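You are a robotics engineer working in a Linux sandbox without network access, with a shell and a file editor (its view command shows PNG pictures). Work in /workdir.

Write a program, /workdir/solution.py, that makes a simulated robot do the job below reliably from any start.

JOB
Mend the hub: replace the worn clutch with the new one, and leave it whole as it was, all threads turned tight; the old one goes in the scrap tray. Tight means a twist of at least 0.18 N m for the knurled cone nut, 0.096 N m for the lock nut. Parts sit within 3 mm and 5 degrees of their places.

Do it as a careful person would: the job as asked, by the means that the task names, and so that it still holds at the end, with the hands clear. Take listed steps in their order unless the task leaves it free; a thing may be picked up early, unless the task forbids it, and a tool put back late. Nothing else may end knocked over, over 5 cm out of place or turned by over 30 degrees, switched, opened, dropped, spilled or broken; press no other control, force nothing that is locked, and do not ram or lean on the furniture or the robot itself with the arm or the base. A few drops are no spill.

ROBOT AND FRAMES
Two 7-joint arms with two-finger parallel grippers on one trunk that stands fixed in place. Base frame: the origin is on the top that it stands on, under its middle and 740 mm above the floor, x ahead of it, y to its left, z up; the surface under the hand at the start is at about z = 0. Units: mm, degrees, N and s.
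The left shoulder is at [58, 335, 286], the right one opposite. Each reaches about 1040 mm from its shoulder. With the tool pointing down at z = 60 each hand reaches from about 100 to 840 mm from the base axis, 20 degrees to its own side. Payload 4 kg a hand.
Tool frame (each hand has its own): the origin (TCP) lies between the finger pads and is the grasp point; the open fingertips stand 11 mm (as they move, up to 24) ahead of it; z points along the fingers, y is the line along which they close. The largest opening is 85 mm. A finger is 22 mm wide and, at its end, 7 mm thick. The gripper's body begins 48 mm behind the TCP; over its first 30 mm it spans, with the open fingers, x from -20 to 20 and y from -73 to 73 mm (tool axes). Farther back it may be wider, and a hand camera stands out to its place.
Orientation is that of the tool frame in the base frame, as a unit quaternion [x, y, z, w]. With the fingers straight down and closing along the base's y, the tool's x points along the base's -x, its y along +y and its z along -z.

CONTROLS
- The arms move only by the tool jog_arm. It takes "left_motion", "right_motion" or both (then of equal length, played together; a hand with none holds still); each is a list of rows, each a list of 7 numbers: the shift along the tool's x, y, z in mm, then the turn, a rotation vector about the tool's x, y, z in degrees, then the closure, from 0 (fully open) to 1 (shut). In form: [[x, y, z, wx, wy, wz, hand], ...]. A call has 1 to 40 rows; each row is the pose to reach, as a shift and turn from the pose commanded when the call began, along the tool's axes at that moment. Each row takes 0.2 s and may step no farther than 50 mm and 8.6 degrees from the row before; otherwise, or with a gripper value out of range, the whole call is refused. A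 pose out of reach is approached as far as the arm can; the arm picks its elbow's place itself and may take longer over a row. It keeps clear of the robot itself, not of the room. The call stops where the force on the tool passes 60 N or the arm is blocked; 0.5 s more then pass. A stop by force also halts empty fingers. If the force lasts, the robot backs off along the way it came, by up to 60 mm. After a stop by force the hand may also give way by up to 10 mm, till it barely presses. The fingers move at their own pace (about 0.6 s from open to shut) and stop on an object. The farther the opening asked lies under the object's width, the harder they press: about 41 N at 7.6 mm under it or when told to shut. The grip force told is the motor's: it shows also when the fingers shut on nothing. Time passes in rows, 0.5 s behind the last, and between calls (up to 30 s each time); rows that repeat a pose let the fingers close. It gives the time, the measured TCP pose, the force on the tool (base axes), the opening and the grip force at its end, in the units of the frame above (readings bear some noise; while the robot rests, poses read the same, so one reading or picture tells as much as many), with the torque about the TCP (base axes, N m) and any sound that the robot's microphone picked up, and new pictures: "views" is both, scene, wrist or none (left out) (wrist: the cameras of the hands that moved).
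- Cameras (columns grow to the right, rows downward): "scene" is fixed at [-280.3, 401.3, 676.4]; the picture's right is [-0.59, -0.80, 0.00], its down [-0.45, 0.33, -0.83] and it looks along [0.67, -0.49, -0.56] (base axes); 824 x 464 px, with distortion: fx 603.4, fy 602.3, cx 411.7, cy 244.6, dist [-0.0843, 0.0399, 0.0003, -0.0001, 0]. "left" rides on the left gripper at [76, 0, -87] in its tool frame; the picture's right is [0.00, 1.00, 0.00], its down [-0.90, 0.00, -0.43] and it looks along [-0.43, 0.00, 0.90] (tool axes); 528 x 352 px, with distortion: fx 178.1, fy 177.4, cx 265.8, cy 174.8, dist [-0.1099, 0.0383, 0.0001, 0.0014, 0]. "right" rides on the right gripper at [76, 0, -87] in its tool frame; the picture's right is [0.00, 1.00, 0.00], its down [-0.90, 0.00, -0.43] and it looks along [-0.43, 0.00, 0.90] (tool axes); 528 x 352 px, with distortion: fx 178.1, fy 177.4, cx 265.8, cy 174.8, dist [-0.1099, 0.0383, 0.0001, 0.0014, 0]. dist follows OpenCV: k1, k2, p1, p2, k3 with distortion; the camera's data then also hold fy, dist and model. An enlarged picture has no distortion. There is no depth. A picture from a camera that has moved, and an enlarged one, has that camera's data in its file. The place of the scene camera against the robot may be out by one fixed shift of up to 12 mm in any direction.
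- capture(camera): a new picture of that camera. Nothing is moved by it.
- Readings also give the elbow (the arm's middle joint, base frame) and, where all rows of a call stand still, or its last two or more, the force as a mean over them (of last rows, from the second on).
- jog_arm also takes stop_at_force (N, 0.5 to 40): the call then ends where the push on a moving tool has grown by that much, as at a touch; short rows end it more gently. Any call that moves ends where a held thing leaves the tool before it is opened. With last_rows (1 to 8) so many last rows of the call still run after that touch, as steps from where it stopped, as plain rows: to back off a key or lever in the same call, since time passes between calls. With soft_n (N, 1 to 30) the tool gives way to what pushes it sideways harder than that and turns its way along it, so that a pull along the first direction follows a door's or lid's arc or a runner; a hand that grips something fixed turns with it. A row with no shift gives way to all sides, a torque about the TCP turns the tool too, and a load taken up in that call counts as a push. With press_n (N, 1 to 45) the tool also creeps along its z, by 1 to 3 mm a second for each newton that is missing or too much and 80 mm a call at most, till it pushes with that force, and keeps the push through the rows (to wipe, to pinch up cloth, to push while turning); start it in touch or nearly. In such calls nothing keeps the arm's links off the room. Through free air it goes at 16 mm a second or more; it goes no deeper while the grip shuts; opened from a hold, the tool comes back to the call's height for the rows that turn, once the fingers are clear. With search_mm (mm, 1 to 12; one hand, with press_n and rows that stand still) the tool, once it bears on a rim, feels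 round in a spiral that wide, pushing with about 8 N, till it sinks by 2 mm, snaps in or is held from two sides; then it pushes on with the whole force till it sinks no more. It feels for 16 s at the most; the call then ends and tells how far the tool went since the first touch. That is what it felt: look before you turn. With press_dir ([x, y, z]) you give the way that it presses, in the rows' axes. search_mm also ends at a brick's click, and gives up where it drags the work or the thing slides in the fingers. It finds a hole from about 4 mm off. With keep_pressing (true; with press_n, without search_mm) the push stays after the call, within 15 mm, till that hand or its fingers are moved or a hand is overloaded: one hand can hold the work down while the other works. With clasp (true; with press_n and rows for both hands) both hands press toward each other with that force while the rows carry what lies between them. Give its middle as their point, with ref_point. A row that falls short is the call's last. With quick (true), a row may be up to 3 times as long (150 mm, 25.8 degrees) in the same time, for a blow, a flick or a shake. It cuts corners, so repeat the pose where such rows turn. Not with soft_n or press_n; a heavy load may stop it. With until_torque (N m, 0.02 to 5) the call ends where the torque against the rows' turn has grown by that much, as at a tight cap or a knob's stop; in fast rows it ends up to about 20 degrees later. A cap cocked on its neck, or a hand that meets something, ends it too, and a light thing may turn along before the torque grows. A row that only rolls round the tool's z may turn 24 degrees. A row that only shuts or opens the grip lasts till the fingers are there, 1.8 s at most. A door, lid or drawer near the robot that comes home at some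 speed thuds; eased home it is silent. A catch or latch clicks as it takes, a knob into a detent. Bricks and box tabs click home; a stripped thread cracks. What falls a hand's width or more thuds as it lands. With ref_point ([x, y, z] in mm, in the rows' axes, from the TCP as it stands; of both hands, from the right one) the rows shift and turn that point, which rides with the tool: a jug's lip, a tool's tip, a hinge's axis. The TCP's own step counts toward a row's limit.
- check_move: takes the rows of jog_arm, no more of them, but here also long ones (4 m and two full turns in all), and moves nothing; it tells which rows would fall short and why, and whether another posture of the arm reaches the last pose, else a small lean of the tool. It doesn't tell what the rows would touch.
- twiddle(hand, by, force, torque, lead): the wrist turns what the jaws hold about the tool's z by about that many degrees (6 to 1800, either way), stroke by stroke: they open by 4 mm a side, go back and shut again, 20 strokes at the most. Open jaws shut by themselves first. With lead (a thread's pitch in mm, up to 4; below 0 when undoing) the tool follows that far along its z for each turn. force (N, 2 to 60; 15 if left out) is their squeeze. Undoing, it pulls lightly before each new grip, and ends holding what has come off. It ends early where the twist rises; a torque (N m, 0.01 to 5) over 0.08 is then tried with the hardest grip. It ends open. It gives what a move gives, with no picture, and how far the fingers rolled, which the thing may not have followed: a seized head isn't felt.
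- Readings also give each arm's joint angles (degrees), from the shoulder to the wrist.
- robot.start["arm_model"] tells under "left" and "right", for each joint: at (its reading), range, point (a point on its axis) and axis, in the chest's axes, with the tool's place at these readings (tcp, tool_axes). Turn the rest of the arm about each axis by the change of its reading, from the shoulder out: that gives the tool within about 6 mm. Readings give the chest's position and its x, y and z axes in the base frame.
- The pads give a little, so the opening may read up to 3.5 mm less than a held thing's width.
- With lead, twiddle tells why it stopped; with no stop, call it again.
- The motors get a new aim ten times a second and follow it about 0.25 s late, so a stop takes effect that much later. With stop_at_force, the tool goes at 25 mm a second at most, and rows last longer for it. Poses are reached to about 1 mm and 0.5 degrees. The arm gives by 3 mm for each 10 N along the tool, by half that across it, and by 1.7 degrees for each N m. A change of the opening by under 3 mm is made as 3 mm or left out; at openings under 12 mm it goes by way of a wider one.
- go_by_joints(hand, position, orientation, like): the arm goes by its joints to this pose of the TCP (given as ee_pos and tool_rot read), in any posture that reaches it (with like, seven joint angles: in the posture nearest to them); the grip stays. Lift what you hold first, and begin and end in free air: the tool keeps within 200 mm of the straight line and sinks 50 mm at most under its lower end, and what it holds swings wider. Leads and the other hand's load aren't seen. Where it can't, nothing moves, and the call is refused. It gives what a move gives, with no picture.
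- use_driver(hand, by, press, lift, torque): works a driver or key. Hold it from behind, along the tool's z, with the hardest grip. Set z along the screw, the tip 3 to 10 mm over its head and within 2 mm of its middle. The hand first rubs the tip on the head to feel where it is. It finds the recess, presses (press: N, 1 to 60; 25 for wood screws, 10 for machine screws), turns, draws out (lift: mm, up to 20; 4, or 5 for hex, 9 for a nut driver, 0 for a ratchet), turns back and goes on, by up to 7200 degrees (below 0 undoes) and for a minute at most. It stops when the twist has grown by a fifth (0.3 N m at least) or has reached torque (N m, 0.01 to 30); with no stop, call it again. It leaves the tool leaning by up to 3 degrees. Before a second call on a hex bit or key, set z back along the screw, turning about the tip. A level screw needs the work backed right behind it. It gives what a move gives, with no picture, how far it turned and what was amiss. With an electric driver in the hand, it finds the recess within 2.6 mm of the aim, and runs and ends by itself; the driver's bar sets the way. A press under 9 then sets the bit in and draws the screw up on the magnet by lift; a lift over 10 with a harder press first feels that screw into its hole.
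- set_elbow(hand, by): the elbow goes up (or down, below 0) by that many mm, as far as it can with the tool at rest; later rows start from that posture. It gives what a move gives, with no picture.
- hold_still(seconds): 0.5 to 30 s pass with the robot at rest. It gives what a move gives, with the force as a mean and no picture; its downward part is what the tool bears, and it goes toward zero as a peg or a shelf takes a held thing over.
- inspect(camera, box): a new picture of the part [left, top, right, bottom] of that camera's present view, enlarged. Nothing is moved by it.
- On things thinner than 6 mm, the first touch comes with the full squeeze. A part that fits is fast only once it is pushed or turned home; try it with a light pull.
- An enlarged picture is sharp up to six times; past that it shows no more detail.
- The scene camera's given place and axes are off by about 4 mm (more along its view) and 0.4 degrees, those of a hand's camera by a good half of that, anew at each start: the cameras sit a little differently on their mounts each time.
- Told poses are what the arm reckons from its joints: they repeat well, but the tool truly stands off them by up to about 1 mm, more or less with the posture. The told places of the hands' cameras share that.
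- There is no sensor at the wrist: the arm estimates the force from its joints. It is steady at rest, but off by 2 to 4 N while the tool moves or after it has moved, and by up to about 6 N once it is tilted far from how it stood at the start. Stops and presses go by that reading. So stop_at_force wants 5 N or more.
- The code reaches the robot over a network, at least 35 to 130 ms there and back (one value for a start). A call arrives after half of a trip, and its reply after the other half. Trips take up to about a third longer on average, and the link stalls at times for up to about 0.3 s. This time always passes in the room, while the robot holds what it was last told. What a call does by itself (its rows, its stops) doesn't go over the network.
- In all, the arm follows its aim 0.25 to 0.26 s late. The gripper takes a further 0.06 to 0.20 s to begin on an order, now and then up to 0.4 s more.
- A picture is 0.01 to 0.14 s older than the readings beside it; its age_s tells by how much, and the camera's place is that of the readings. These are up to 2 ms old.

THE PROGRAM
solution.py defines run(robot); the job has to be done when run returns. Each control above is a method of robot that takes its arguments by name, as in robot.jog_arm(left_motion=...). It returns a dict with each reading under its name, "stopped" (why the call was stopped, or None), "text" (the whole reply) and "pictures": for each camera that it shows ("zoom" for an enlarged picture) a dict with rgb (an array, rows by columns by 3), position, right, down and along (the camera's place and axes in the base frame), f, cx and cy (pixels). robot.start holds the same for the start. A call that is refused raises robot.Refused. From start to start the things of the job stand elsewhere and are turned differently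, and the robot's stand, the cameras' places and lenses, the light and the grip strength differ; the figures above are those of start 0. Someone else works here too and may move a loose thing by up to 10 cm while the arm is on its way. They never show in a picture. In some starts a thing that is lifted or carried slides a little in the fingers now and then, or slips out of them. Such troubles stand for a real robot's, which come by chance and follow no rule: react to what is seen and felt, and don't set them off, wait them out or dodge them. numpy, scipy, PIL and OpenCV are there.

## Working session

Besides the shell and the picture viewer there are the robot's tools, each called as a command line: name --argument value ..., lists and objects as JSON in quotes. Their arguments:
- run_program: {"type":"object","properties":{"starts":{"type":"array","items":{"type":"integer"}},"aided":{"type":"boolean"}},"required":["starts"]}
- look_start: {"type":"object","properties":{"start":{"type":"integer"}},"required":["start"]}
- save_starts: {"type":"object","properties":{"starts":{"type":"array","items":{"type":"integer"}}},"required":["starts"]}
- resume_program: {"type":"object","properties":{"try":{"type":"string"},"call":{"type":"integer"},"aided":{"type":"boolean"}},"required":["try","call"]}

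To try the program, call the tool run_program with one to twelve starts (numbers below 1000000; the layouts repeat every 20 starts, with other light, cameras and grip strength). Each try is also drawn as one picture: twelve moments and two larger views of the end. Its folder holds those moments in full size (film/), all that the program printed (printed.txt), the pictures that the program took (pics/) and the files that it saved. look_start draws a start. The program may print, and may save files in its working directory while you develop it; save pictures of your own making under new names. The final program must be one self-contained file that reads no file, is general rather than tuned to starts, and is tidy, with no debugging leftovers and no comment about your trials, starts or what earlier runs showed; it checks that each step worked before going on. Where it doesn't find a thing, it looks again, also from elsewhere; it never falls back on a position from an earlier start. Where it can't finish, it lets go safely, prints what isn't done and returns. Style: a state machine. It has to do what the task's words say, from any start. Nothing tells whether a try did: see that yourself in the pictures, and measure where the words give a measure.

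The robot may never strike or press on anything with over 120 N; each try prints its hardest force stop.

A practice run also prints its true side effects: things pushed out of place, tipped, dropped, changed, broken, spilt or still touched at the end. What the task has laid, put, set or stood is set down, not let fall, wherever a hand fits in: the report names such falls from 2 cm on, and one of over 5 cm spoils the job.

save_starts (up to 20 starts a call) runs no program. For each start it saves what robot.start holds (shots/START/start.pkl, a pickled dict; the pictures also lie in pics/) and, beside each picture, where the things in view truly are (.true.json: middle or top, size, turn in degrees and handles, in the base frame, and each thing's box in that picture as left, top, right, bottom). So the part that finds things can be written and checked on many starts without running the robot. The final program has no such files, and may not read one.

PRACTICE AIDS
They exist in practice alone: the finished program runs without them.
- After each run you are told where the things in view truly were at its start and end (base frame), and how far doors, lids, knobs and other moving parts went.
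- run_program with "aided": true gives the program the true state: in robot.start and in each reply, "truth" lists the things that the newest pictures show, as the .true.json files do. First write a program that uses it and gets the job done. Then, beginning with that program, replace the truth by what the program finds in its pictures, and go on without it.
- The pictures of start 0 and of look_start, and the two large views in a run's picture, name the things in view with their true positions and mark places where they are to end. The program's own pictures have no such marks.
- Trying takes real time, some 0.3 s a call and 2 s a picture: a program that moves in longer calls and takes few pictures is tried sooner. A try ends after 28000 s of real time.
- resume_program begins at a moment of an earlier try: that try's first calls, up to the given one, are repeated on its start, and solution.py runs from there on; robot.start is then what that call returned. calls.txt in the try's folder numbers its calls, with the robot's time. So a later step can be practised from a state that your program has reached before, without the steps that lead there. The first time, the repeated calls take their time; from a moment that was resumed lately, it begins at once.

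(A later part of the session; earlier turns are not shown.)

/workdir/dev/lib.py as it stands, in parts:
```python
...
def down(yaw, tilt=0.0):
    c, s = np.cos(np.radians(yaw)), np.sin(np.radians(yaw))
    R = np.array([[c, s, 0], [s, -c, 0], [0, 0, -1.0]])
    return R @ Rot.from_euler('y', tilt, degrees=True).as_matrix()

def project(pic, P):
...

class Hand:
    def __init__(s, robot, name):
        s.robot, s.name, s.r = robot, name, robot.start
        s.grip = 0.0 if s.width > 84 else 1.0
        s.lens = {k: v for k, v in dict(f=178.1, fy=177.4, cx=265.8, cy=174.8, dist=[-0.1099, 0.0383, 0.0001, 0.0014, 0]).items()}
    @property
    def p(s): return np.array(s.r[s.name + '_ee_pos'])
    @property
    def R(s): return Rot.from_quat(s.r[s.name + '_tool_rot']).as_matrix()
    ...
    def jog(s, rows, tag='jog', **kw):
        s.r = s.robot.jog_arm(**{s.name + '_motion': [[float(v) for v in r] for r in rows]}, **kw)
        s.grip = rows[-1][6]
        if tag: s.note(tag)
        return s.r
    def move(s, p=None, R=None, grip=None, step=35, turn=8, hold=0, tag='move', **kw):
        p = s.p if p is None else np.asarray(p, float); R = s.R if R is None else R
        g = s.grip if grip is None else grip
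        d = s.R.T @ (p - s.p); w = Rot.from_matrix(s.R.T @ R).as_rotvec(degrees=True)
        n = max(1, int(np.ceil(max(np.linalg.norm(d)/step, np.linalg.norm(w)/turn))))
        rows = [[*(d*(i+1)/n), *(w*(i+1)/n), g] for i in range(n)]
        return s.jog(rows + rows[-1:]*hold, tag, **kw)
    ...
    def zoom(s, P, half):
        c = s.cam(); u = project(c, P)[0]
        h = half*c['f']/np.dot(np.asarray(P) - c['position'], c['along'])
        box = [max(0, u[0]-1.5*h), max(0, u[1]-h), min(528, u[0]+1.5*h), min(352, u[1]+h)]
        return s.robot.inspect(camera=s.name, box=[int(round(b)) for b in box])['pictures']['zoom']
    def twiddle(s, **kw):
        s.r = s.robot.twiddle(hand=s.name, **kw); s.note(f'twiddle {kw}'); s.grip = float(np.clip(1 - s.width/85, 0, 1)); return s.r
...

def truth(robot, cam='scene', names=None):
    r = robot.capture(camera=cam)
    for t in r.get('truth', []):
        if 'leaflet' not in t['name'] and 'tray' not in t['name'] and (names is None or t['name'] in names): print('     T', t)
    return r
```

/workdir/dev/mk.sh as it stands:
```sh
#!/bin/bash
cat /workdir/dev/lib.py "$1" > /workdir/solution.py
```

View /workdir/pics/a.png

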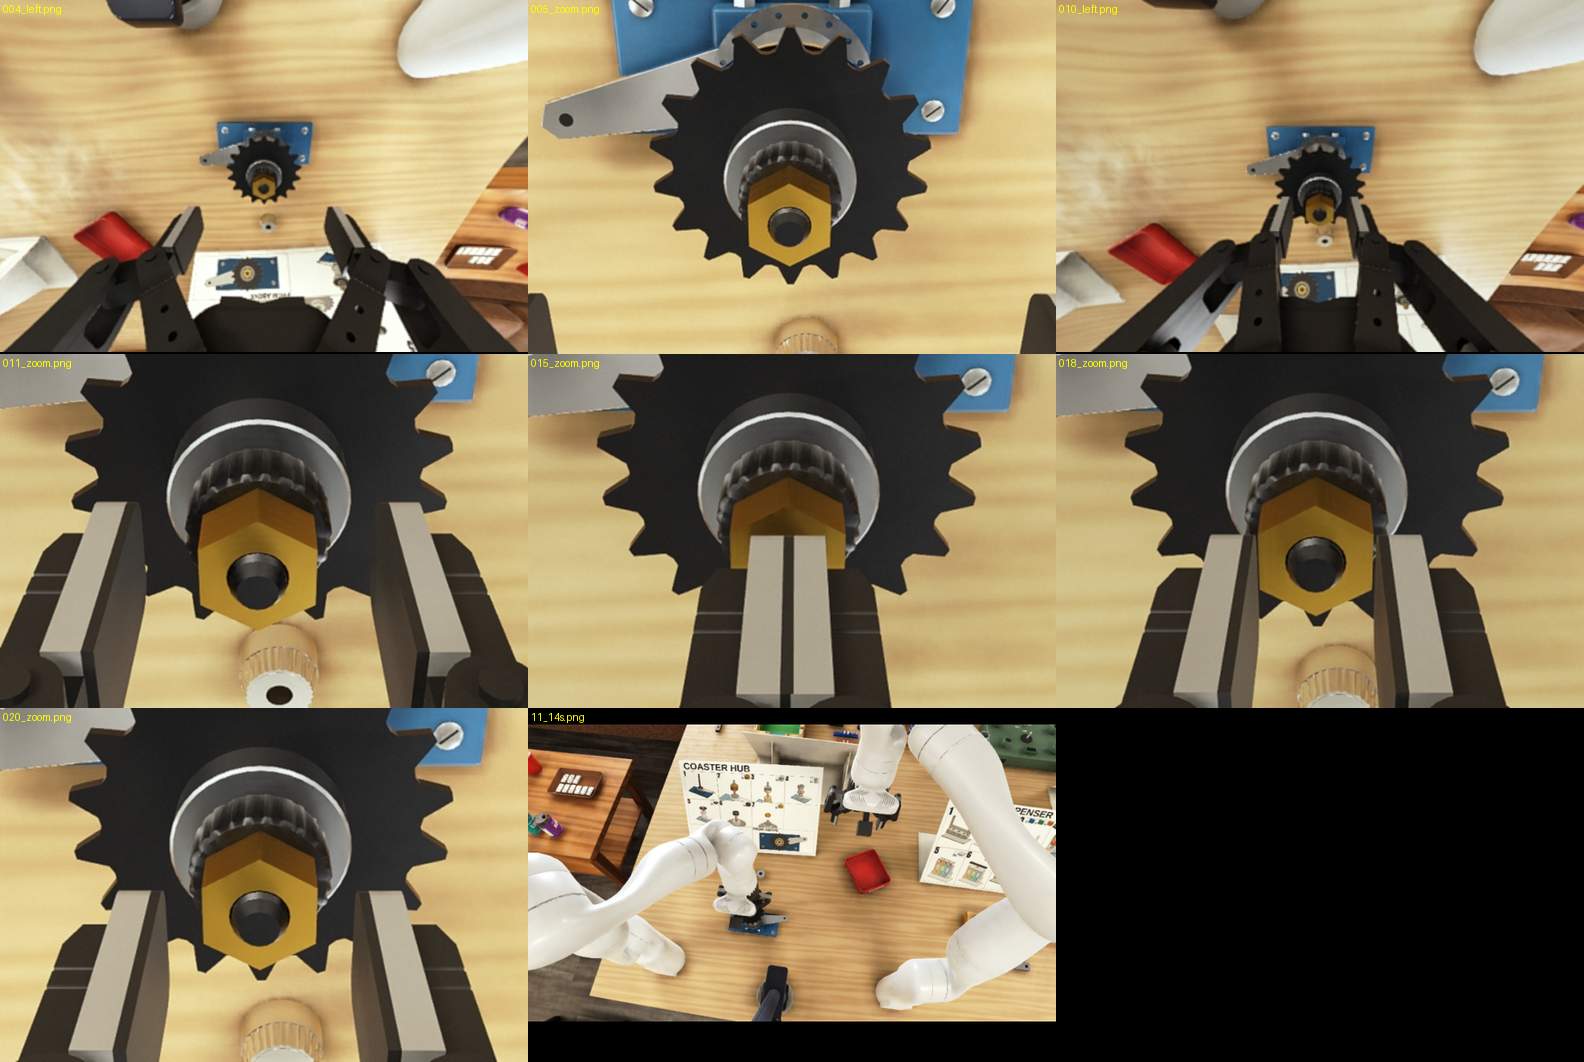

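```bash
cd /workdir; cat > dev/e2.py <<'EOF'
def run(robot):
    L = Hand(robot, 'left'); R = Hand(robot, 'right'); H = np.array([210, 100.0])
    L.move([400, 500, 420])
    R.r = L.r
    R.move([*H, 300], down(180), grip=0.6)
    R.move([*H, 190]); R.move([*H, 190])
    R.zoom([*H, 145], 30)
    R.move([*H, 166], hold=2)
    R.zoom([*H, 145], 30)
    for i in range(6):
        R.twiddle(by=-360, force=30, lead=-1.5)
        truth(robot, 'right', ['lock nut', 'knurled cone nut'])
        R.zoom([*H, 150], 30)
        if R.r['right_grip_force'] > 5: break
EOF
dev/mk.sh dev/e2.py
```

```text
(no output)
```

run_program --starts '[6]' --aided true

```text
start 6: the program ran to its end; ended at 242 s after 25 calls; force stops 0; side effects: none; picture: runs/004_start6/film.png
truly, at the start (base frame, mm): clutch middle [368.0, 107.0, 12.0], turned 12.0 degrees; hub shell middle [210.0, 100.0, 74.0], turned -90.0 degrees; sprocket driver middle [210.0, 100.0, 112.0], turned -90.0 degrees; knurled cone nut middle [210.0, 100.0, 134.0], turned -90.0 degrees; lock nut middle [210.0, 100.0, 145.0], turned -90.0 degrees; scrap tray top [430.0, -234.0, 4.0], turned -61.0 degrees; hub leaflet middle [547.0, 157.0, 133.0], turned -86.0 degrees; scrap tray middle [430.0, -234.0, 14.0], turned -61.0 degrees
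truly, at the end (base frame, mm): clutch middle [368.0, 107.0, 12.0], turned 12.0 degrees; hub shell middle [210.0, 100.0, 74.0], turned -90.0 degrees; sprocket driver middle [210.0, 100.0, 112.0], turned -90.0 degrees; knurled cone nut middle [210.0, 100.0, 134.0], turned -90.0 degrees; lock nut middle [210.0, 100.0, 151.0], turned -91.0 degrees; scrap tray top [430.0, -234.0, 4.0], turned -61.0 degrees; hub leaflet middle [547.0, 157.0, 133.0], turned -86.0 degrees; scrap tray middle [430.0, -234.0, 14.0], turned -61.0 degrees
.0 | strokes: 4
     T {'name': 'knurled cone nut', 'centre': [210.0, 100.0, 134.0], 'size': [26.0, 25.0, 12.0], 'yaw': -90.0, 'tilt': 0, 'foot_top_z': [128.0, 140.0]}
     T {'name': 'lock nut', 'centre': [210.0, 100.0, 147.0], 'size': [19.0, 22.0, 10.0], 'yaw': -91.0, 'tilt': 0, 'foot_top_z': [142.0, 152.0]}
twiddle {'by': -360, 'force': 30, 'lead': -1.5}: t=130.2 p=[209.2, 100.6, 170.6] yaw=179.2 z=[ 0.01  0.01 -1.  ] F=[-0.4, -0.1, -0.7] T=[0.08, -0.03, 0.02] w=29.2 g=0.0 q=[42.3, 35.0, -44.9, 96.4, 28.7, 59.7, 82.6]  fingers rolled: -360.0 | strokes: 4
     T {'name': 'knurled cone nut', 'centre': [210.0, 100.0, 134.0], 'size': [26.0, 25.0, 12.0], 'yaw': -90.0, 'tilt': 0, 'foot_top_z': [128.0, 140.0]}
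     T {'name': 'lock nut', 'centre': [210.0, 100.0, 148.0], 'size': [19.0, 22.0, 10.0], 'yaw': -91.0, 'tilt': 0, 'foot_top_z': [143.0, 153.0]}
twiddle {'by': -360, 'force': 30, 'lead': -1.5}: t=167.4 p=[208.9, 100.5, 171.9] yaw=178.8 z=[ 0.02  0.02 -1.  ] F=[-0.1, 1.5, -0.5] T=[-0.05, 0.09, -0.03] w=29.2 g=0.0 q=[41.8, 34.7, -45.5, 97.0, 29.1, 59.1, 81.8]  fingers rolled: -360.0 | strokes: 4
     T {'name': 'knurled cone nut', 'centre': [210.0, 100.0, 134.0], 'size': [26.0, 25.0, 12.0], 'yaw': -90.0, 'tilt': 0, 'foot_top_z': [128.0, 140.0]}
     T {'name': 'lock nut', 'centre': [210.0, 100.0, 149.0], 'size': [19.0, 22.0, 10.0], 'yaw': -91.0, 'tilt': 0, 'foot_top_z': [144.0, 154.0]}
twiddle {'by': -360, 'force': 30, 'lead': -1.5}: t=204.4 p=[209.3, 100.4, 172.9] yaw=179.2 z=[ 0.02  0.03 -1.  ] F=[0.1, -0.5, 0.0] T=[0.31, -0.07, 0.17] w=29.2 g=0.1 q=[41.1, 34.5, -46.2, 97.4, 29.3, 58.6, 82.0]  fingers rolled: -360.0 | strokes: 4
     T {'name': 'knurled cone nut', 'centre': [210.0, 100.0, 134.0], 'size': [26.0, 25.0, 12.0], 'yaw': -90.0, 'tilt': 0, 'foot_top_z': [128.0, 140.0]}
     T {'name': 'lock nut', 'centre': [210.0, 100.0, 150.0], 'size': [19.0, 22.0, 10.0], 'yaw': -91.0, 'tilt': 0, 'foot_top_z': [145.0, 155.0]}
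twiddle {'by': -360, 'force': 30, 'lead': -1.5}: t=241.5 p=[209.0, 100.1, 174.1] yaw=179.4 z=[ 0.01  0.04 -1.  ] F=[-0.7, 0.6, -1.6] T=[0.11, 0.08, 0.05] w=29.2 g=0.1 q=[40.6, 34.4, -46.6, 97.6, 29.2, 58.5, 82.3]  fingers rolled: -360.0 | strokes: 4
     T {'name': 'knurled cone nut', 'centre': [210.0, 100.0, 134.0], 'size': [26.0, 25.0, 12.0], 'yaw': -90.0, 'tilt': 0, 'foot_top_z': [128.0, 140.0]}
     T {'name': 'lock nut', 'centre': [210.0, 100.0, 151.0], 'size': [19.0, 22.0, 10.0], 'yaw': -91.0, 'tilt': 0, 'foot_top_z': [146.0, 156.0]}
```

```bash
cd /workdir; cat $(ls -d runs/* | tail -1)/printed.txt | cut -c1-520
```

```text
move: t=2.3 p=[399.8, 500.1, 420.3] yaw=179.9 z=[-0. -0. -1.] F=[-2.5, 1.4, 2.0] T=[-0.36, -0.38, 0.05] w=85.2 g=0.0 q=[-76.6, 29.9, -89.3, 74.1, 30.7, 103.3, 175.3]  left joints allow a turn about the tool's z of: [20.0, -360.0]
move: t=5.4 p=[211.0, 99.3, 300.9] yaw=180.0 z=[ 0.  0. -1.] F=[0.4, -0.2, -0.5] T=[0.07, 0.01, 0.06] w=33.7 g=0.0 q=[46.2, 25.0, -37.6, 81.2, 15.2, 78.9, 95.9]  right joints allow a turn about the tool's z of: [320.0, -120.0]
move: t=6.8 p=[209.3, 99.4, 189.1] yaw=180.0 z=[ 0.  0. -1.] F=[0.0, -0.9, -0.4] T=[0.08, -0.01, 0.04] w=33.7 g=0.0 q=[47.4, 31.1, -35.5, 94.2, 19.9, 61.2, 91.3]  right joints allow a turn about the tool's z of: [320.0, -120.0]
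move: t=8.3 p=[210.1, 101.4, 190.2] yaw=180.0 z=[ 0.  0. -1.] F=[-0.4, 0.2, 0.1] T=[0.09, -0.1, 0.03] w=33.7 g=0.0 q=[47.5, 31.2, -35.5, 93.7, 20.0, 61.5, 91.3]  right joints allow a turn about the tool's z of: [320.0, -120.0]
move: t=9.6 p=[209.8, 98.9, 165.9] yaw=180.0 z=[ 0.  0. -1.] F=[0.0, -0.3, -1.2] T=[0.05, 0.03, 0.22] w=33.7 g=0.1 q=[47.8, 32.7, -34.7, 96.3, 21.3, 57.6, 90.1]  right joints allow a turn about the tool's z of: [320.0, -120.0]
twiddle {'by': -360, 'force': 30, 'lead': -1.5}: t=56.3 p=[209.1, 100.8, 168.1] yaw=178.9 z=[ 0.01  0.   -1.  ] F=[-1.8, 1.2, -0.2] T=[-0.06, -0.25, 0.15] w=29.2 g=0.1 q=[44.2, 34.6, -41.6, 95.9, 26.3, 59.5, 84.5]  fingers rolled: -360.0 | strokes: 5
     T {'name': 'knurled cone nut', 'centre': [210.0, 100.0, 134.0], 'size': [26.0, 25.0, 12.0], 'yaw': -90.0, 'tilt': 0, 'foot_top_z': [128.0, 140.0]}
     T {'name': 'lock nut', 'centre': [210.0, 100.0, 146.0], 'size': [19.0, 22.0, 10.0], 'yaw': -91.0, 'tilt': 0, 'foot_top_z': [141.0, 151.0]}
twiddle {'by': -360, 'force': 30, 'lead': -1.5}: t=93.0 p=[209.3, 100.6, 169.6] yaw=179.4 z=[ 0.01  0.01 -1.  ] F=[0.1, 0.5, 0.2] T=[-0.1, -0.02, -0.01] w=29.2 g=0.0 q=[43.1, 34.9, -43.7, 96.1, 28.0, 59.8, 83.5]  fingers rolled: -360.0 | strokes: 4
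     T {'name': 'knurled cone nut', 'centre': [210.0, 100.0, 134.0], 'size': [26.0, 25.0, 12.0], 'yaw': -90.0, 'tilt': 0, 'foot_top_z': [128.0, 140.0]}
     T {'name': 'lock nut', 'centre': [210.0, 100.0, 147.0], 'size': [19.0, 22.0, 10.0], 'yaw': -91.0, 'tilt': 0, 'foot_top_z': [142.0, 152.0]}
twiddle {'by': -360, 'force': 30, 'lead': -1.5}: t=130.2 p=[209.2, 100.6, 170.6] yaw=179.2 z=[ 0.01  0.01 -1.  ] F=[-0.4, -0.1, -0.7] T=[0.08, -0.03, 0.02] w=29.2 g=0.0 q=[42.3, 35.0, -44.9, 96.4, 28.7, 59.7, 82.6]  fingers rolled: -360.0 | strokes: 4
     T {'name': 'knurled cone nut', 'centre': [210.0, 100.0, 134.0], 'size': [26.0, 25.0, 12.0], 'yaw': -90.0, 'tilt': 0, 'foot_top_z': [128.0, 140.0]}
     T {'name': 'lock nut', 'centre': [210.0, 100.0, 148.0], 'size': [19.0, 22.0, 10.0], 'yaw': -91.0, 'tilt': 0, 'foot_top_z': [143.0, 153.0]}
twiddle {'by': -360, 'force': 30, 'lead': -1.5}: t=167.4 p=[208.9, 100.5, 171.9] yaw=178.8 z=[ 0.02  0.02 -1.  ] F=[-0.1, 1.5, -0.5] T=[-0.05, 0.09, -0.03] w=29.2 g=0.0 q=[41.8, 34.7, -45.5, 97.0, 29.1, 59.1, 81.8]  fingers rolled: -360.0 | strokes: 4
     T {'name': 'knurled cone nut', 'centre': [210.0, 100.0, 134.0], 'size': [26.0, 25.0, 12.0], 'yaw': -90.0, 'tilt': 0, 'foot_top_z': [128.0, 140.0]}
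     T {'name': 'lock nut', 'centre': [210.0, 100.0, 149.0], 'size': [19.0, 22.0, 10.0], 'yaw': -91.0, 'tilt': 0, 'foot_top_z': [144.0, 154.0]}
twiddle {'by': -360, 'force': 30, 'lead': -1.5}: t=204.4 p=[209.3, 100.4, 172.9] yaw=179.2 z=[ 0.02  0.03 -1.  ] F=[0.1, -0.5, 0.0] T=[0.31, -0.07, 0.17] w=29.2 g=0.1 q=[41.1, 34.5, -46.2, 97.4, 29.3, 58.6, 82.0]  fingers rolled: -360.0 | strokes: 4
     T {'name': 'knurled cone nut', 'centre': [210.0, 100.0, 134.0], 'size': [26.0, 25.0, 12.0], 'yaw': -90.0, 'tilt': 0, 'foot_top_z': [128.0, 140.0]}
     T {'name': 'lock nut', 'centre': [210.0, 100.0, 150.0], 'size': [19.0, 22.0, 10.0], 'yaw': -91.0, 'tilt': 0, 'foot_top_z': [145.0, 155.0]}
twiddle {'by': -360, 'force': 30, 'lead': -1.5}: t=241.5 p=[209.0, 100.1, 174.1] yaw=179.4 z=[ 0.01  0.04 -1.  ] F=[-0.7, 0.6, -1.6] T=[0.11, 0.08, 0.05] w=29.2 g=0.1 q=[40.6, 34.4, -46.6, 97.6, 29.2, 58.5, 82.3]  fingers rolled: -360.0 | strokes: 4
     T {'name': 'knurled cone nut', 'centre': [210.0, 100.0, 134.0], 'size': [26.0, 25.0, 12.0], 'yaw': -90.0, 'tilt': 0, 'foot_top_z': [128.0, 140.0]}
     T {'name': 'lock nut', 'centre': [210.0, 100.0, 151.0], 'size': [19.0, 22.0, 10.0], 'yaw': -91.0, 'tilt': 0, 'foot_top_z': [146.0, 156.0]}
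```

```bash
cd /workdir
cat > dev/e3.py <<'EOF'
def run(robot):
    R = Hand(robot, 'right'); H = np.array([210, 100.0])
    R.grip = 1-29/85
    R.jog([[0,0,0,0,0,0,R.grip]]*4)
    R.move([*H, 172], down(180), hold=4)
    R.jog([[0,0,0,0,0,0,R.grip]]*4)
    op, cl = 1-30/85, 1-14/85
    R.jog([[0,0,0,0,0,20*(i+1),op] for i in range(12)] + [[0,0,0,0,0,240,op]]*2, 'wind')
    for k in range(10):
        R.jog([[0,0,0,0,0,0,cl]], 'shut')
        R.jog([[0,0,-(i+1)/13*300/360,0,0,-300*(i+1)/13,cl] for i in range(13)] + [[0,0,-300/360,0,0,-300,cl]], 'turn')
        R.jog([[0,0,-2,0,0,0,cl]]*4, 'pull')
        r = robot.capture(camera='right'); print([ (t['centre'],t['yaw'],t['tilt']) for t in r['truth'] if t['name']=='lock nut'])
        R.jog([[0,0,2,0,0,0,cl]]*3, 'back')
        R.jog([[0,0,0,0,0,0,op]], 'open')
        R.jog([[0,0,0,0,0,300*(i+1)/13,op] for i in range(13)] + [[0,0,0,0,0,300,op]], 'wind')
        R.zoom([*H, 155], 22)
EOF
dev/mk.sh dev/e3.py; tail -2 runs/004_start6/calls.txt
```

```text
24 241.6 s capture
25 241.6 s inspect
```

resume_program --try "004_start6" --call 23 --aided true

```text
start 6: the program ran to its end; ended at 404 s after 84 calls; force stops 0; side effects: none; picture: runs/005_start6/film.png
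truly, at the start (base frame, mm): clutch middle [368.0, 107.0, 12.0], turned 12.0 degrees; hub shell middle [210.0, 100.0, 74.0], turned -90.0 degrees; sprocket driver middle [210.0, 100.0, 112.0], turned -90.0 degrees; knurled cone nut middle [210.0, 100.0, 134.0], turned -90.0 degrees; lock nut middle [210.0, 100.0, 145.0], turned -90.0 degrees; scrap tray top [430.0, -234.0, 4.0], turned -61.0 degrees; hub leaflet middle [547.0, 157.0, 133.0], turned -86.0 degrees; scrap tray middle [430.0, -234.0, 14.0], turned -61.0 degrees
truly, at the end (base frame, mm): clutch middle [368.0, 107.0, 12.0], turned 12.0 degrees; hub shell middle [210.0, 100.0, 74.0], turned -90.0 degrees; sprocket driver middle [210.0, 100.0, 112.0], turned -90.0 degrees; knurled cone nut middle [210.0, 100.0, 134.0], turned -90.0 degrees; lock nut middle [210.0, 100.0, 151.0], turned 33.0 degrees; scrap tray top [430.0, -234.0, 4.0], turned -61.0 degrees; hub leaflet middle [547.0, 157.0, 133.0], turned -86.0 degrees; scrap tray middle [430.0, -234.0, 14.0], turned -61.0 degrees
, 94.2, 57.2, 83.4, 120.1]  right joints allow a turn about the tool's z of: [360.0, -60.0]
pull: t=380.8 p=[210.2, 100.3, 181.7] yaw=-119.5 z=[-0.01  0.   -1.  ] F=[-3.9, -1.3, -0.9] T=[0.07, 0.19, 0.02] w=18.9 g=17.9 q=[29.0, 57.2, -85.3, 94.0, 57.0, 83.6, 120.7]  right joints allow a turn about the tool's z of: [360.0, -60.0]
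[([211.0, 100.0, 154.0], 90.0, 1)]
back: t=382.1 p=[209.8, 100.5, 179.9] yaw=-119.5 z=[-0.01  0.   -1.  ] F=[-4.6, -1.1, 0.5] T=[0.09, 0.13, 0.07] w=18.9 g=17.8 q=[29.1, 57.3, -85.2, 94.1, 57.2, 83.4, 120.6]  right joints allow a turn about the tool's z of: [360.0, -60.0]
open: t=384.0 p=[210.2, 100.4, 179.9] yaw=-119.2 z=[-0.01  0.01 -1.  ] F=[-0.4, -0.7, -1.0] T=[0.13, 0.0, 0.17] w=29.6 g=0.1 q=[28.8, 57.3, -85.3, 94.2, 57.1, 83.2, 121.1]  right joints allow a turn about the tool's z of: [360.0, -60.0]
wind: t=389.0 p=[209.9, 100.0, 179.4] yaw=-60.0 z=[-0.  0. -1.] F=[-1.0, 0.1, -0.9] T=[0.04, -0.1, 0.03] w=29.6 g=0.1 q=[113.2, 43.9, 73.5, 97.6, -44.2, 73.1, -89.7]  right joints allow a turn about the tool's z of: [0.0, -360.0]
shut: t=390.3 p=[210.6, 100.3, 180.7] yaw=-60.0 z=[ 0.  0. -1.] F=[-1.1, 0.5, 1.7] T=[-0.05, -0.21, 0.03] w=13.9 g=1.8 q=[113.1, 43.8, 73.5, 97.5, -44.1, 73.1, -89.7]  right joints allow a turn about the tool's z of: [0.0, -360.0]
turn: t=395.1 p=[210.1, 99.9, 181.3] yaw=-119.9 z=[ 0.    0.01 -1.  ] F=[-0.3, -0.7, 1.0] T=[0.11, -0.1, -0.04] w=13.9 g=1.0 q=[29.1, 60.6, -89.9, 94.5, 60.9, 87.5, 117.1]  right joints allow a turn about the tool's z of: [360.0, -70.0]
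pull: t=396.4 p=[209.9, 99.8, 182.5] yaw=-120.1 z=[ 0.  0. -1.] F=[0.0, -0.1, -1.3] T=[0.1, 0.0, -0.02] w=13.6 g=0.1 q=[29.1, 60.4, -89.8, 94.4, 60.8, 87.6, 117.1]  right joints allow a turn about the tool's z of: [360.0, -70.0]
[([210.0, 100.0, 151.0], 30.0, 0)]
back: t=397.7 p=[210.0, 99.7, 181.4] yaw=-120.1 z=[ 0.  0. -1.] F=[0.6, -1.1, 2.1] T=[0.15, 0.07, 0.01] w=13.6 g=0.7 q=[29.1, 60.5, -89.7, 94.5, 60.8, 87.4, 117.0]  right joints allow a turn about the tool's z of: [360.0, -70.0]
open: t=398.9 p=[210.0, 99.8, 180.4] yaw=-120.1 z=[ 0.  0. -1.] F=[0.7, 0.1, -1.0] T=[0.05, 0.1, -0.02] w=29.6 g=0.1 q=[29.1, 60.6, -89.7, 94.6, 60.9, 87.3, 117.0]  right joints allow a turn about the tool's z of: [360.0, -70.0]
wind: t=403.7 p=[210.7, 100.1, 180.3] yaw=-60.0 z=[-0.01  0.   -1.  ] F=[-0.5, 0.0, -1.1] T=[0.13, -0.03, -0.03] w=29.6 g=0.2 q=[111.8, 41.8, 69.9, 97.5, -41.7, 71.2, -91.8]  right joints allow a turn about the tool's z of: [10.0, -360.0]
```

```bash
cd /workdir; cat $(ls -d runs/* | tail -1)/printed.txt | sed 's/right joints allow.*//; s/ z=\[[^]]*\]//' | cut -c1-200 | head -70
```

```text
jog: t=242.8 p=[208.8, 100.0, 174.0] yaw=179.4 F=[-0.7, 0.7, -1.6] T=[0.09, 0.08, 0.05] w=29.2 g=0.0 q=[40.6, 34.4, -46.6, 97.6, 29.2, 58.5, 82.3]  
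move: t=244.4 p=[210.2, 99.6, 172.0] yaw=179.9 F=[-1.2, 0.9, -0.5] T=[0.05, 0.03, 0.09] w=29.2 g=0.1 q=[41.3, 35.9, -46.4, 95.4, 28.9, 61.4, 83.4]  
jog: t=245.8 p=[210.2, 99.6, 172.0] yaw=179.9 F=[-1.2, 0.9, -0.6] T=[0.05, 0.02, 0.08] w=29.2 g=0.0 q=[41.3, 35.9, -46.4, 95.4, 28.9, 61.4, 83.4]  
wind: t=250.1 p=[209.7, 99.6, 172.4] yaw=-60.0 F=[-0.8, 0.6, 0.1] T=[-0.05, -0.09, 0.11] w=29.2 g=0.0 q=[112.7, 43.8, 72.0, 98.2, -43.8, 71.5, -90.1]  
shut: t=251.1 p=[209.5, 99.7, 172.2] yaw=-60.0 F=[-3.0, 0.0, 0.5] T=[-0.09, -0.08, 0.1] w=19.2 g=19.4 q=[112.6, 43.8, 71.9, 98.2, -43.8, 71.6, -90.1]  
turn: t=256.0 p=[209.4, 100.0, 173.4] yaw=-119.7 F=[-4.5, -2.3, 0.1] T=[0.08, -0.06, 0.08] w=19.2 g=19.3 q=[29.1, 58.7, -86.2, 95.1, 59.0, 83.8, 118.8]  
pull: t=257.4 p=[209.3, 99.9, 174.8] yaw=-119.7 F=[-4.6, -1.4, -1.2] T=[0.02, 0.0, 0.07] w=19.2 g=18.7 q=[29.0, 58.6, -86.3, 95.0, 58.8, 83.9, 118.9]  
[([210.0, 100.0, 153.0], -150.0, 0)]
back: t=258.6 p=[209.2, 99.9, 173.8] yaw=-119.7 F=[-4.6, -1.7, 0.0] T=[0.01, 0.05, 0.09] w=19.2 g=19.1 q=[29.0, 58.7, -86.2, 95.1, 58.9, 83.8, 118.9]  
open: t=260.6 p=[209.4, 99.7, 174.6] yaw=-119.3 F=[-1.2, 0.0, -0.3] T=[0.03, -0.18, 0.11] w=30.4 g=0.1 q=[28.7, 58.6, -86.4, 95.2, 58.8, 83.5, 119.3]  
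wind: t=265.6 p=[210.3, 99.6, 172.6] yaw=-60.1 F=[-0.2, -0.2, -0.3] T=[0.15, -0.04, 0.29] w=30.4 g=0.1 q=[112.6, 43.6, 71.9, 98.4, -44.0, 71.3, -90.0]  
shut: t=266.6 p=[209.8, 99.7, 172.6] yaw=-60.0 F=[-0.3, 0.1, -0.2] T=[0.15, 0.04, 0.27] w=19.2 g=18.9 q=[112.6, 43.6, 71.8, 98.4, -43.9, 71.3, -90.0]  
turn: t=271.5 p=[209.3, 100.1, 173.7] yaw=-119.7 F=[-4.6, -1.3, 1.1] T=[-0.13, 0.26, 0.16] w=19.2 g=19.1 q=[29.0, 58.8, -86.4, 95.1, 59.1, 83.9, 118.8]  
pull: t=272.9 p=[209.6, 99.9, 175.6] yaw=-119.7 F=[-4.7, -1.5, -0.1] T=[-0.07, 0.23, 0.06] w=19.2 g=19.4 q=[29.0, 58.6, -86.5, 94.9, 58.9, 84.1, 118.9]  
[([211.0, 100.0, 154.0], 150.0, 0)]
back: t=274.1 p=[209.5, 100.0, 174.5] yaw=-119.7 F=[-6.0, -1.6, 0.7] T=[-0.04, 0.14, 0.1] w=19.2 g=19.2 q=[29.0, 58.7, -86.4, 95.1, 59.0, 83.9, 118.9]  
open: t=276.0 p=[209.7, 99.9, 174.9] yaw=-119.3 F=[-0.2, -0.2, 0.8] T=[-0.06, 0.0, 0.13] w=30.4 g=0.1 q=[28.7, 58.7, -86.5, 95.2, 59.0, 83.7, 119.2]  
wind: t=280.9 p=[210.5, 100.1, 173.4] yaw=-59.9 F=[-0.5, -1.2, 0.4] T=[0.28, -0.14, 0.06] w=30.4 g=0.0 q=[112.5, 43.5, 71.5, 98.0, -43.5, 71.4, -90.4]  
shut: t=282.0 p=[210.1, 99.7, 173.3] yaw=-59.8 F=[-0.2, -1.5, 0.2] T=[0.21, 0.07, 0.07] w=19.2 g=19.5 q=[112.4, 43.5, 71.4, 98.0, -43.4, 71.5, -90.4]  
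turn: t=286.9 p=[209.3, 100.3, 175.6] yaw=-119.3 F=[-5.9, -3.5, -0.9] T=[0.14, 0.02, 0.08] w=19.2 g=19.1 q=[29.1, 58.6, -86.5, 95.0, 59.0, 84.1, 119.2]  
pull: t=288.2 p=[209.5, 100.2, 176.7] yaw=-119.3 F=[-5.8, -3.2, -2.0] T=[0.15, 0.0, 0.04] w=19.2 g=18.9 q=[29.1, 58.5, -86.5, 94.9, 58.9, 84.2, 119.3]  
[([210.0, 100.0, 154.0], 90.0, 0)]
back: t=289.5 p=[209.4, 100.3, 176.5] yaw=-119.3 F=[-6.0, -3.9, 1.0] T=[0.14, 0.02, 0.05] w=19.2 g=19.0 q=[29.1, 58.5, -86.5, 94.9, 58.9, 84.2, 119.3]  
open: t=291.5 p=[209.3, 100.8, 176.9] yaw=-118.9 F=[-1.2, -0.6, -0.3] T=[0.15, -0.13, 0.11] w=30.4 g=0.0 q=[29.0, 58.5, -86.6, 94.9, 58.9, 84.0, 119.7]  
wind: t=296.5 p=[210.0, 100.2, 174.6] yaw=-60.1 F=[-0.3, -0.5, -0.6] T=[0.28, 0.05, 0.04] w=30.4 g=0.0 q=[112.6, 43.4, 71.7, 98.1, -43.5, 71.5, -90.6]  
shut: t=297.8 p=[209.9, 100.1, 174.5] yaw=-60.1 F=[-0.5, -0.2, -0.1] T=[0.16, 0.07, 0.07] w=18.9 g=19.4 q=[112.5, 43.4, 71.6, 98.0, -43.5, 71.6, -90.5]  
turn: t=302.6 p=[209.6, 100.1, 175.5] yaw=-119.6 F=[-4.6, -1.1, 1.6] T=[0.06, 0.0, 0.04] w=18.9 g=18.9 q=[29.0, 58.7, -86.5, 94.8, 58.8, 84.1, 119.1]  
pull: t=304.0 p=[209.6, 99.9, 177.3] yaw=-119.6 F=[-4.8, -0.9, 0.0] T=[0.07, -0.03, 0.03] w=18.9 g=18.8 q=[28.9, 58.6, -86.6, 94.7, 58.6, 84.2, 119.3]  
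[([211.0, 100.0, 154.0], 31.0, 1)]
back: t=305.3 p=[209.5, 100.1, 175.9] yaw=-119.6 F=[-5.6, -0.2, 1.2] T=[0.04, -0.03, 0.08] w=18.9 g=18.8 q=[28.9, 58.7, -86.5, 94.9, 58.8, 84.0, 119.2]  
open: t=307.1 p=[209.8, 100.0, 176.2] yaw=-119.3 F=[-0.4, 0.2, 0.2] T=[0.16, -0.09, 0.07] w=30.4 g=0.1 q=[28.6, 58.7, -86.7, 95.0, 58.7, 83.7, 119.6]  
wind: t=312.1 p=[210.0, 100.1, 175.4] yaw=-59.9 F=[-0.1, 0.9, 0.5] T=[-0.02, -0.05, 0.07] w=30.4 g=0.1 q=[112.5, 43.3, 71.7, 98.0, -43.4, 71.6, -90.3]  
shut: t=313.3 p=[209.9, 100.1, 175.4] yaw=-60.0 F=[-0.2, 0.3, 0.5] T=[0.07, 0.0, 0.05] w=19.2 g=19.0 q=[112.4, 43.3, 71.5, 97.8, -43.4, 71.8, -90.4]  
turn: t=318.3 p=[209.5, 100.1, 176.4] yaw=-119.6 F=[-4.5, -1.7, 0.5] T=[0.21, 0.09, 0.15] w=19.2 g=19.2 q=[29.1, 58.9, -86.8, 94.5, 58.8, 84.6, 119.1]  
pull: t=319.7 p=[209.7, 100.0, 178.1] yaw=-119.6 F=[-4.9, -2.5, -0.9] T=[0.3, 0.0, 0.11] w=19.2 g=19.4 q=[29.1, 58.8, -86.8, 94.3, 58.6, 84.8, 119.3]  
[([211.0, 100.0, 154.0], -31.0, 0)]
back: t=320.9 p=[209.4, 100.2, 176.9] yaw=-119.6 F=[-5.1, -1.9, -0.4] T=[0.25, 0.05, 0.13] w=19.2 g=18.5 q=[29.1, 58.9, -86.7, 94.5, 58.8, 84.6, 119.2]  
open: t=322.8 p=[209.7, 100.1, 177.2] yaw=-119.3 F=[0.2, 0.0, -0.2] T=[0.21, 0.05, 0.14] w=30.4 g=0.1 q=[28.7, 58.9, -86.9, 94.7, 58.8, 84.3, 119.6]  
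wind: t=327.7 p=[210.5, 100.5, 176.0] yaw=-60.1 F=[-0.1, -1.5, 0.5] T=[0.31, -0.16, -0.03] w=30.4 g=0.0 q=[112.4, 43.1, 71.3, 97.8, -43.0, 71.5, -91.0]  
shut: t=328.8 p=[210.0, 100.2, 176.0] yaw=-60.0 F=[-0.4, -1.3, -0.1] T=[0.26, -0.04, -0.01] w=18.9 g=19.3 q=[112.4, 43.0, 71.2, 97.8, -42.9, 71.5, -91.0]  
turn: t=333.7 p=[209.5, 100.2, 177.6] yaw=-119.4 F=[-4.7, -2.2, -0.5] T=[0.21, 0.19, 0.17] w=18.9 g=18.9 q=[29.1, 59.0, -87.1, 94.5, 59.0, 84.9, 119.2]  
pull: t=335.1 p=[209.7, 100.1, 178.8] yaw=-119.4 F=[-4.5, -2.5, -1.3] T=[0.26, 0.17, 0.12] w=18.9 g=19.2 q=[29.1, 58.9, -87.1, 94.5, 58.9, 85.0, 119.2]  
[([211.0, 100.0, 154.0], -89.0, 1)]
back: t=336.3 p=[209.6, 100.3, 177.1] yaw=-119.4 F=[-5.8, -1.6, -0.1] T=[0.15, 0.03, 0.14] w=18.9 g=19.2 q=[29.1, 58.9, -87.0, 94.6, 59.1, 84.8, 119.2]  
open: t=338.2 p=[209.7, 100.2, 177.9] yaw=-119.1 F=[-0.8, -0.8, -0.4] T=[0.27, -0.15, 0.16] w=30.4 g=0.1 q=[28.7, 58.9, -87.2, 94.8, 59.0, 84.5, 119.6]  
wind: t=343.2 p=[210.2, 99.9, 176.1] yaw=-60.0 F=[-0.7, -0.6, -0.8] T=[0.32, 0.02, 0.1] w=30.4 g=0.1 q=[111.7, 41.8, 69.2, 97.9, -41.5, 70.2, -92.1]  
shut: t=344.4 p=[209.9, 99.5, 177.3] yaw=-59.9 F=[-0.5, -0.8, -0.2] T=[0.25, 0.14, 0.05] w=18.9 g=19.1 q=[111.7, 41.7, 69.2, 97.8, -41.4, 70.4, -92.2]  
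turn: t=349.3 p=[209.3, 99.8, 177.7] yaw=-119.7 F=[-3.7, -0.5, 0.5] T=[-0.13, 0.14, 0.17] w=18.9 g=19.2 q=[29.2, 55.6, -82.9, 94.8, 55.9, 81.1, 121.1]  
pull: t=350.8 p=[209.6, 99.8, 180.2] yaw=-119.5 F=[-3.2, -0.2, -0.9] T=[-0.19, 0.26, 0.13] w=18.9 g=19.6 q=[29.2, 55.6, -83.1, 94.3, 55.6, 81.6, 121.7]  
[([211.0, 100.0, 154.0], -150.0, 1)]
back: t=352.1 p=[209.3, 99.8, 178.2] yaw=-119.5 F=[-2.9, -1.0, 0.0] T=[-0.02, 0.25, 0.22] w=18.9 g=19.0 q=[29.4, 55.7, -82.9, 94.5, 55.8, 81.5, 121.5]  
open: t=353.9 p=[209.3, 99.7, 178.2] yaw=-119.2 F=[0.8, 0.3, -0.7] T=[-0.03, 0.13, 0.19] w=30.4 g=0.0 q=[29.2, 55.6, -82.9, 94.5, 55.7, 81.3, 121.9]  
wind: t=358.8 p=[210.1, 100.5, 177.6] yaw=-60.0 F=[-0.4, -0.1, -0.2] T=[0.03, -0.06, 0.19] w=30.4 g=0.0 q=[112.7, 43.5, 72.3, 97.6, -43.5, 72.3, -90.5]  
shut: t=359.9 p=[209.6, 100.4, 177.7] yaw=-60.0 F=[-1.1, -0.8, 0.2] T=[0.14, -0.07, 0.17] w=18.9 g=19.4 q=[112.7, 43.4, 72.2, 97.6, -43.4, 72.3, -90.5]  
turn: t=364.8 p=[209.7, 100.4, 179.1] yaw=-119.8 F=[-4.2, -1.3, 0.6] T=[0.07, -0.07, 0.12] w=18.9 g=19.6 q=[29.1, 55.8, -83.2, 94.4, 55.8, 81.5, 121.4]  
pull: t=366.1 p=[209.5, 100.4, 179.9] yaw=-119.8 F=[-2.9, -1.1, -0.3] T=[0.04, -0.04, 0.08] w=18.9 g=18.8 q=[29.1, 55.7, -83.2, 94.3, 55.7, 81.6, 121.3]  
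[([210.0, 100.0, 153.0], 150.0, 0)]
back: t=367.4 p=[209.6, 100.3, 178.6] yaw=-119.8 F=[-3.1, -0.7, 0.7] T=[-0.08, -0.12, 0.1] w=18.9 g=19.4 q=[29.2, 55.8, -83.1, 94.4, 55.8, 81.4, 121.3]  
open: t=368.4 p=[210.0, 100.3, 178.5] yaw=-119.8 F=[-0.6, -1.2, 0.6] T=[0.01, -0.09, 0.11] w=30.4 g=0.1 q=[29.3, 55.5, -82.8, 94.7, 56.0, 81.3, 121.1]  
wind: t=373.3 p=[210.4, 100.1, 178.1] yaw=-60.0 F=[0.2, -0.2, -0.5] T=[0.24, 0.06, -0.05] w=30.4 g=0.1 q=[112.4, 43.2, 71.8, 97.6, -43.2, 72.1, -90.5]  
shut: t=374.5 p=[209.9, 100.2, 178.8] yaw=-60.0 F=[0.3, 0.1, -0.3] T=[0.18, 0.15, -0.02] w=18.9 g=18.7 q=[112.5, 43.0, 71.8, 97.6, -43.2, 72.2, -90.7]  
turn: t=379.4 p=[209.8, 100.4, 179.8] yaw=-119.9 F=[-3.7, -0.3, 0.0] T=[0.05, 0.21, 0.02] w=18.9 g=18.6 q=[29.2, 57.2, -85.1, 94.2, 57.2, 83.4, 120.1]  
pull: t=380.8 p=[210.2, 100.3, 181.7] yaw=-119.5 F=[-3.9, -1.3, -0.9] T=[0.07, 0.19, 0.02] w=18.9 g=17.9 q=[29.0, 57.2, -85.3, 94.0, 57.0, 83.6, 120.7]  
[([211.0, 100.0, 154.0], 90.0, 1)]
back: t=382.1 p=[209.8, 100.5, 179.9] yaw=-119.5 F=[-4.6, -1.1, 0.5] T=[0.09, 0.13, 0.07] w=18.9 g=17.8 q=[29.1, 57.3, -85.2, 94.1, 57.2, 83.4, 120.6]  
open: t=384.0 p=[210.2, 100.4, 179.9] yaw=-119.2 F=[-0.4, -0.7, -1.0] T=[0.13, 0.0, 0.17] w=29.6 g=0.1 q=[28.8, 57.3, -85.3, 94.2, 57.1, 83.2, 121.1]  
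wind: t=389.0 p=[209.9, 100.0, 179.4] yaw=-60.0 F=[-1.0, 0.1, -0.9] T=[0.04, -0.1, 0.03] w=29.6 g=0.1 q=[113.2, 43.9, 73.5, 97.6, -44.2, 73.1, -89.7]  
shut: t=390.3 p=[210.6, 100.3, 180.7] yaw=-60.0 F=[-1.1, 0.5, 1.7] T=[-0.05, -0.21, 0.03] w=13.9 g=1.8 q=[113.1, 43.8, 73.5, 97.5, -44.1, 73.1, -89.7]  
turn: t=395.1 p=[210.1, 99.9, 181.3] yaw=-119.9 F=[-0.3, -0.7, 1.0] T=[0.11, -0.1, -0.04] w=13.9 g=1.0 q=[29.1, 60.6, -89.9, 94.5, 60.9, 87.5, 117.1]  
pull: t=396.4 p=[209.9, 99.8, 182.5] yaw=-120.1 F=[0.0, -0.1, -1.3] T=[0.1, 0.0, -0.02] w=13.6 g=0.1 q=[29.1, 60.4, -89.8, 94.4, 60.8, 87.6, 117.1]  
```

```bash
cd /workdir
python3 - <<'EOF'
s=open('/workdir/dev/lib.py').read()
a=s.index('class Hand:'); b=s.index('def truth')
s=s[:a]+'''LOG = open('log.txt', 'a')
def log(*a): print(*a, file=LOG, flush=True)

def tip(w): return 24 - 57.15*(1 - np.sqrt(1 - ((w/2 - 5.5)/57.15)**2))
def G(w): return float(np.clip(1 - w/85, 0, 1))

class Hand:
    def __init__(s, robot, name):
        s.robot, s.name, s.r = robot, name, robot.start
        s.grip = G(s.width - (7.6 if s.r[name + '_grip_force'] > 5 else 0))
        s.lens = dict(f=178.1, fy=177.4, cx=265.8, cy=174.8, dist=[-0.1099, 0.0383, 0.0001, 0.0014, 0])
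        s.sync()
    def sync(s): s.cp, s.cR = s.p, s.R
    @property
    def p(s): return np.array(s.r[s.name + '_ee_pos'])
    @property
    def R(s): return Rot.from_quat(s.r[s.name + '_tool_rot']).as_matrix()
    @property
    def width(s): return s.r[s.name + '_width']
    @property
    def F(s): return np.array(s.r[s.name + '_force'])
    def note(s, tag):
        r, n = s.r, s.name
        ex = [l for l in r['text'].split('\\n') if not l.startswith(('left', 'right', 'chest', 't:'))]
        yaw = np.degrees(np.arctan2(s.R[1, 0], s.R[0, 0]))
        log(f"{tag}: t={r['t']} p={r[n+'_ee_pos']} yaw={yaw:.1f} F={r[n+'_force']} Tz={r[n+'_torque'][2]} w={r[n+'_width']} g={r[n+'_grip_force']} q7={r[n+'_joint angles'][6]}", r['stopped'] or '', ' | '.join(ex)[:400])
    def jog(s, rows, tag='jog', **kw):
        s.r = s.robot.jog_arm(**{s.name + '_motion': [[float(v) for v in r] for r in rows]}, **kw)
        s.grip = rows[-1][6]
        s.cp = s.cp + s.cR @ np.array(rows[-1][:3], float); s.cR = s.cR @ Rot.from_rotvec(rows[-1][3:6], degrees=True).as_matrix()
        if s.r['stopped'] or 'press_n' in kw or 'soft_n' in kw: s.sync()
        if tag: s.note(tag)
        return s.r
    def move(s, p=None, R=None, grip=None, step=40, turn=8.4, hold=0, tag='move', **kw):
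        p = s.cp if p is None else np.asarray(p, float); R = s.cR if R is None else R
        g = s.grip if grip is None else grip
        d = s.cR.T @ (p - s.cp); w = Rot.from_matrix(s.cR.T @ R).as_rotvec(degrees=True)
        n = max(1, int(np.ceil(max(np.linalg.norm(d)/step, np.linalg.norm(w)/turn))))
        rows = [[*(d*(i+1)/n), *(w*(i+1)/n), g] for i in range(n)]
        return s.jog(rows + rows[-1:]*hold, tag, **kw)
    def roll(s, a, tag='roll', dz=0, **kw):
        n = int(np.ceil(abs(a)/23.9))
        return s.jog([[0, 0, dz*(i+1)/n, 0, 0, a*(i+1)/n, s.grip] for i in range(n)], tag, **kw)
    def fingers(s, g, tag='fingers'):
        return s.jog([[0, 0, 0, 0, 0, 0, g]], tag)
    def opening(s, w, tag='fingers'): return s.fingers(G(w), tag)
    def cam(s):
        R = s.R
        return dict(s.lens, position=s.p + R @ [76, 0, -87], right=R @ [0, 1, 0], down=R @ [-.9027, 0, -.4303], along=R @ [-.4303, 0, .9027])
    def zoom(s, P, half):
        c = s.cam(); u = project(c, P)[0]
        h = half*c['f']/np.dot(np.asarray(P) - c['position'], c['along'])
        box = [max(0, u[0]-1.5*h), max(0, u[1]-h), min(528, u[0]+1.5*h), min(352, u[1]+h)]
        return s.robot.inspect(camera=s.name, box=[int(round(b)) for b in box])['pictures']['zoom']
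    def twiddle(s, **kw):
        s.r = s.robot.twiddle(hand=s.name, **kw); s.note(f'twiddle {kw}'); s.grip = G(s.width); s.sync(); return s.r
    def joints(s, p, R, **kw):
        s.r = s.robot.go_by_joints(hand=s.name, position=[float(v) for v in p], orientation=[float(v) for v in Rot.from_matrix(R).as_quat()], **kw); s.note('joints'); s.sync(); return s.r
    def still(s, t=0.5):
        s.r = s.robot.hold_still(seconds=t); s.note('still'); return s.r

def truth(robot, cam='scene', names=None):
    r = robot.capture(camera=cam)
    for t in r.get('truth', []):
        if 'leaflet' not in t['name'] and 'tray' not in t['name'] and (names is None or t['name'] in names): log('     T', t['name'], t.get('centre'), 'yaw', t.get('yaw'), 'tilt', t.get('tilt'), t.get('foot_top_z'), t.get('size') if names is None else '')
    return {t['name']: t for t in r.get('truth', [])}
'''
open('/workdir/dev/lib.py','w').write(s)
EOF
cat > dev/e4.py <<'EOF'
def stroke(R, a, w):
    n = int(np.ceil(abs(a)/23.9)); cl, op = G(w-7), G(w+9)
    rows = [[0,0,0,0,0,0,cl]] + [[0,0,a/360*(i+1)/n,0,0,a*(i+1)/n,cl] for i in range(n)]
    rows += [[0,0,a/360,0,0,a,op]] + [[0,0,a/360,0,0,a*(1-(i+1)/n),op] for i in range(n)]
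    R.jog(rows, 'stroke')
def park(R, xy, z, w):
    R.move([*R.cp[:2], 250]); R.move([*xy, 250]); R.move([*xy, z+12]); R.move([*xy, z-3], stop_at_force=6, step=3); R.opening(w); R.move([*xy, 250])
def run(robot):
    L = Hand(robot, 'left'); R = Hand(robot, 'right'); H = np.array([210, 100.0])
    Rs = np.array([[1,0,0],[0,0,1],[0,-1,0.]]).T
    L.move([300, 420, 380])
    try: L.joints([230, 330, 130], Rs)
    except robot.Refused as e: print(e)
    L.zoom([*H, 115], 45); L.zoom([*H, 50], 45); L.zoom([*H, 140], 20)
    R.move([*H, 300], down(180), grip=G(30))
    R.move([*H, 166], step=25, hold=1)
    R.roll(180)
    for k in range(8): stroke(R, -300, 19)
    R.roll(-180); R.opening(12)
    R.move([*H, 185], step=3, stop_at_force=12); truth(robot, 'left', ['lock nut'])
    L.zoom([*H, 150], 25)
    park(R, [300, -60], 25, 35); truth(robot, 'right', ['lock nut'])
    L.zoom([*H, 140], 20)
    R.move([*H, 250]); R.move([*H, 153.5], step=25, hold=1); L.zoom([*H, 140], 25)
    R.roll(180)
    for k in range(30):
        stroke(R, -300, 25)
        if k % 2 == 1 and k > 4:
            t = truth(robot, 'left', ['knurled cone nut'])['knurled cone nut']
            if t['centre'][2] < 134 + (k+1)*300/360 - 1.3: break
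    R.roll(-180); R.opening(18)
    R.move([*H, 190], step=3, stop_at_force=12); truth(robot, 'left', ['knurled cone nut'])
    L.zoom([*H, 160], 30)
    park(R, [250, -60], 25, 45); truth(robot, 'right', ['knurled cone nut'])
    L.zoom([*H, 135], 25)
EOF
dev/mk.sh dev/e4.py
```

```text
(no output)
```

run_program --starts '[6]' --aided true

```text
start 6: the program ran to its end; ended at 225 s after 59 calls; force stops 0; side effects: none; picture: runs/006_start6/film.png
truly, at the start (base frame, mm): clutch middle [368.0, 107.0, 12.0], turned 12.0 degrees; hub shell middle [210.0, 100.0, 74.0], turned -90.0 degrees; sprocket driver middle [210.0, 100.0, 112.0], turned -90.0 degrees; knurled cone nut middle [210.0, 100.0, 134.0], turned -90.0 degrees; lock nut middle [210.0, 100.0, 145.0], turned -90.0 degrees; scrap tray top [430.0, -234.0, 4.0], turned -61.0 degrees; hub leaflet middle [547.0, 157.0, 133.0], turned -86.0 degrees; scrap tray middle [430.0, -234.0, 14.0], turned -61.0 degrees
truly, at the end (base frame, mm): clutch middle [368.0, 107.0, 12.0], turned 12.0 degrees; hub shell middle [210.0, 100.0, 74.0], turned -90.0 degrees; sprocket driver middle [210.0, 100.0, 112.0], turned -90.0 degrees; knurled cone nut middle [250.0, -60.0, 6.0], turned -36.0 degrees; lock nut middle [300.0, -61.0, 5.0], turned 150.0 degrees; scrap tray top [430.0, -234.0, 4.0], turned -61.0 degrees; scrap tray middle [430.0, -234.0, 14.0], turned -61.0 degrees; hub leaflet middle [547.0, 157.0, 133.0], turned -86.0 degrees
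```

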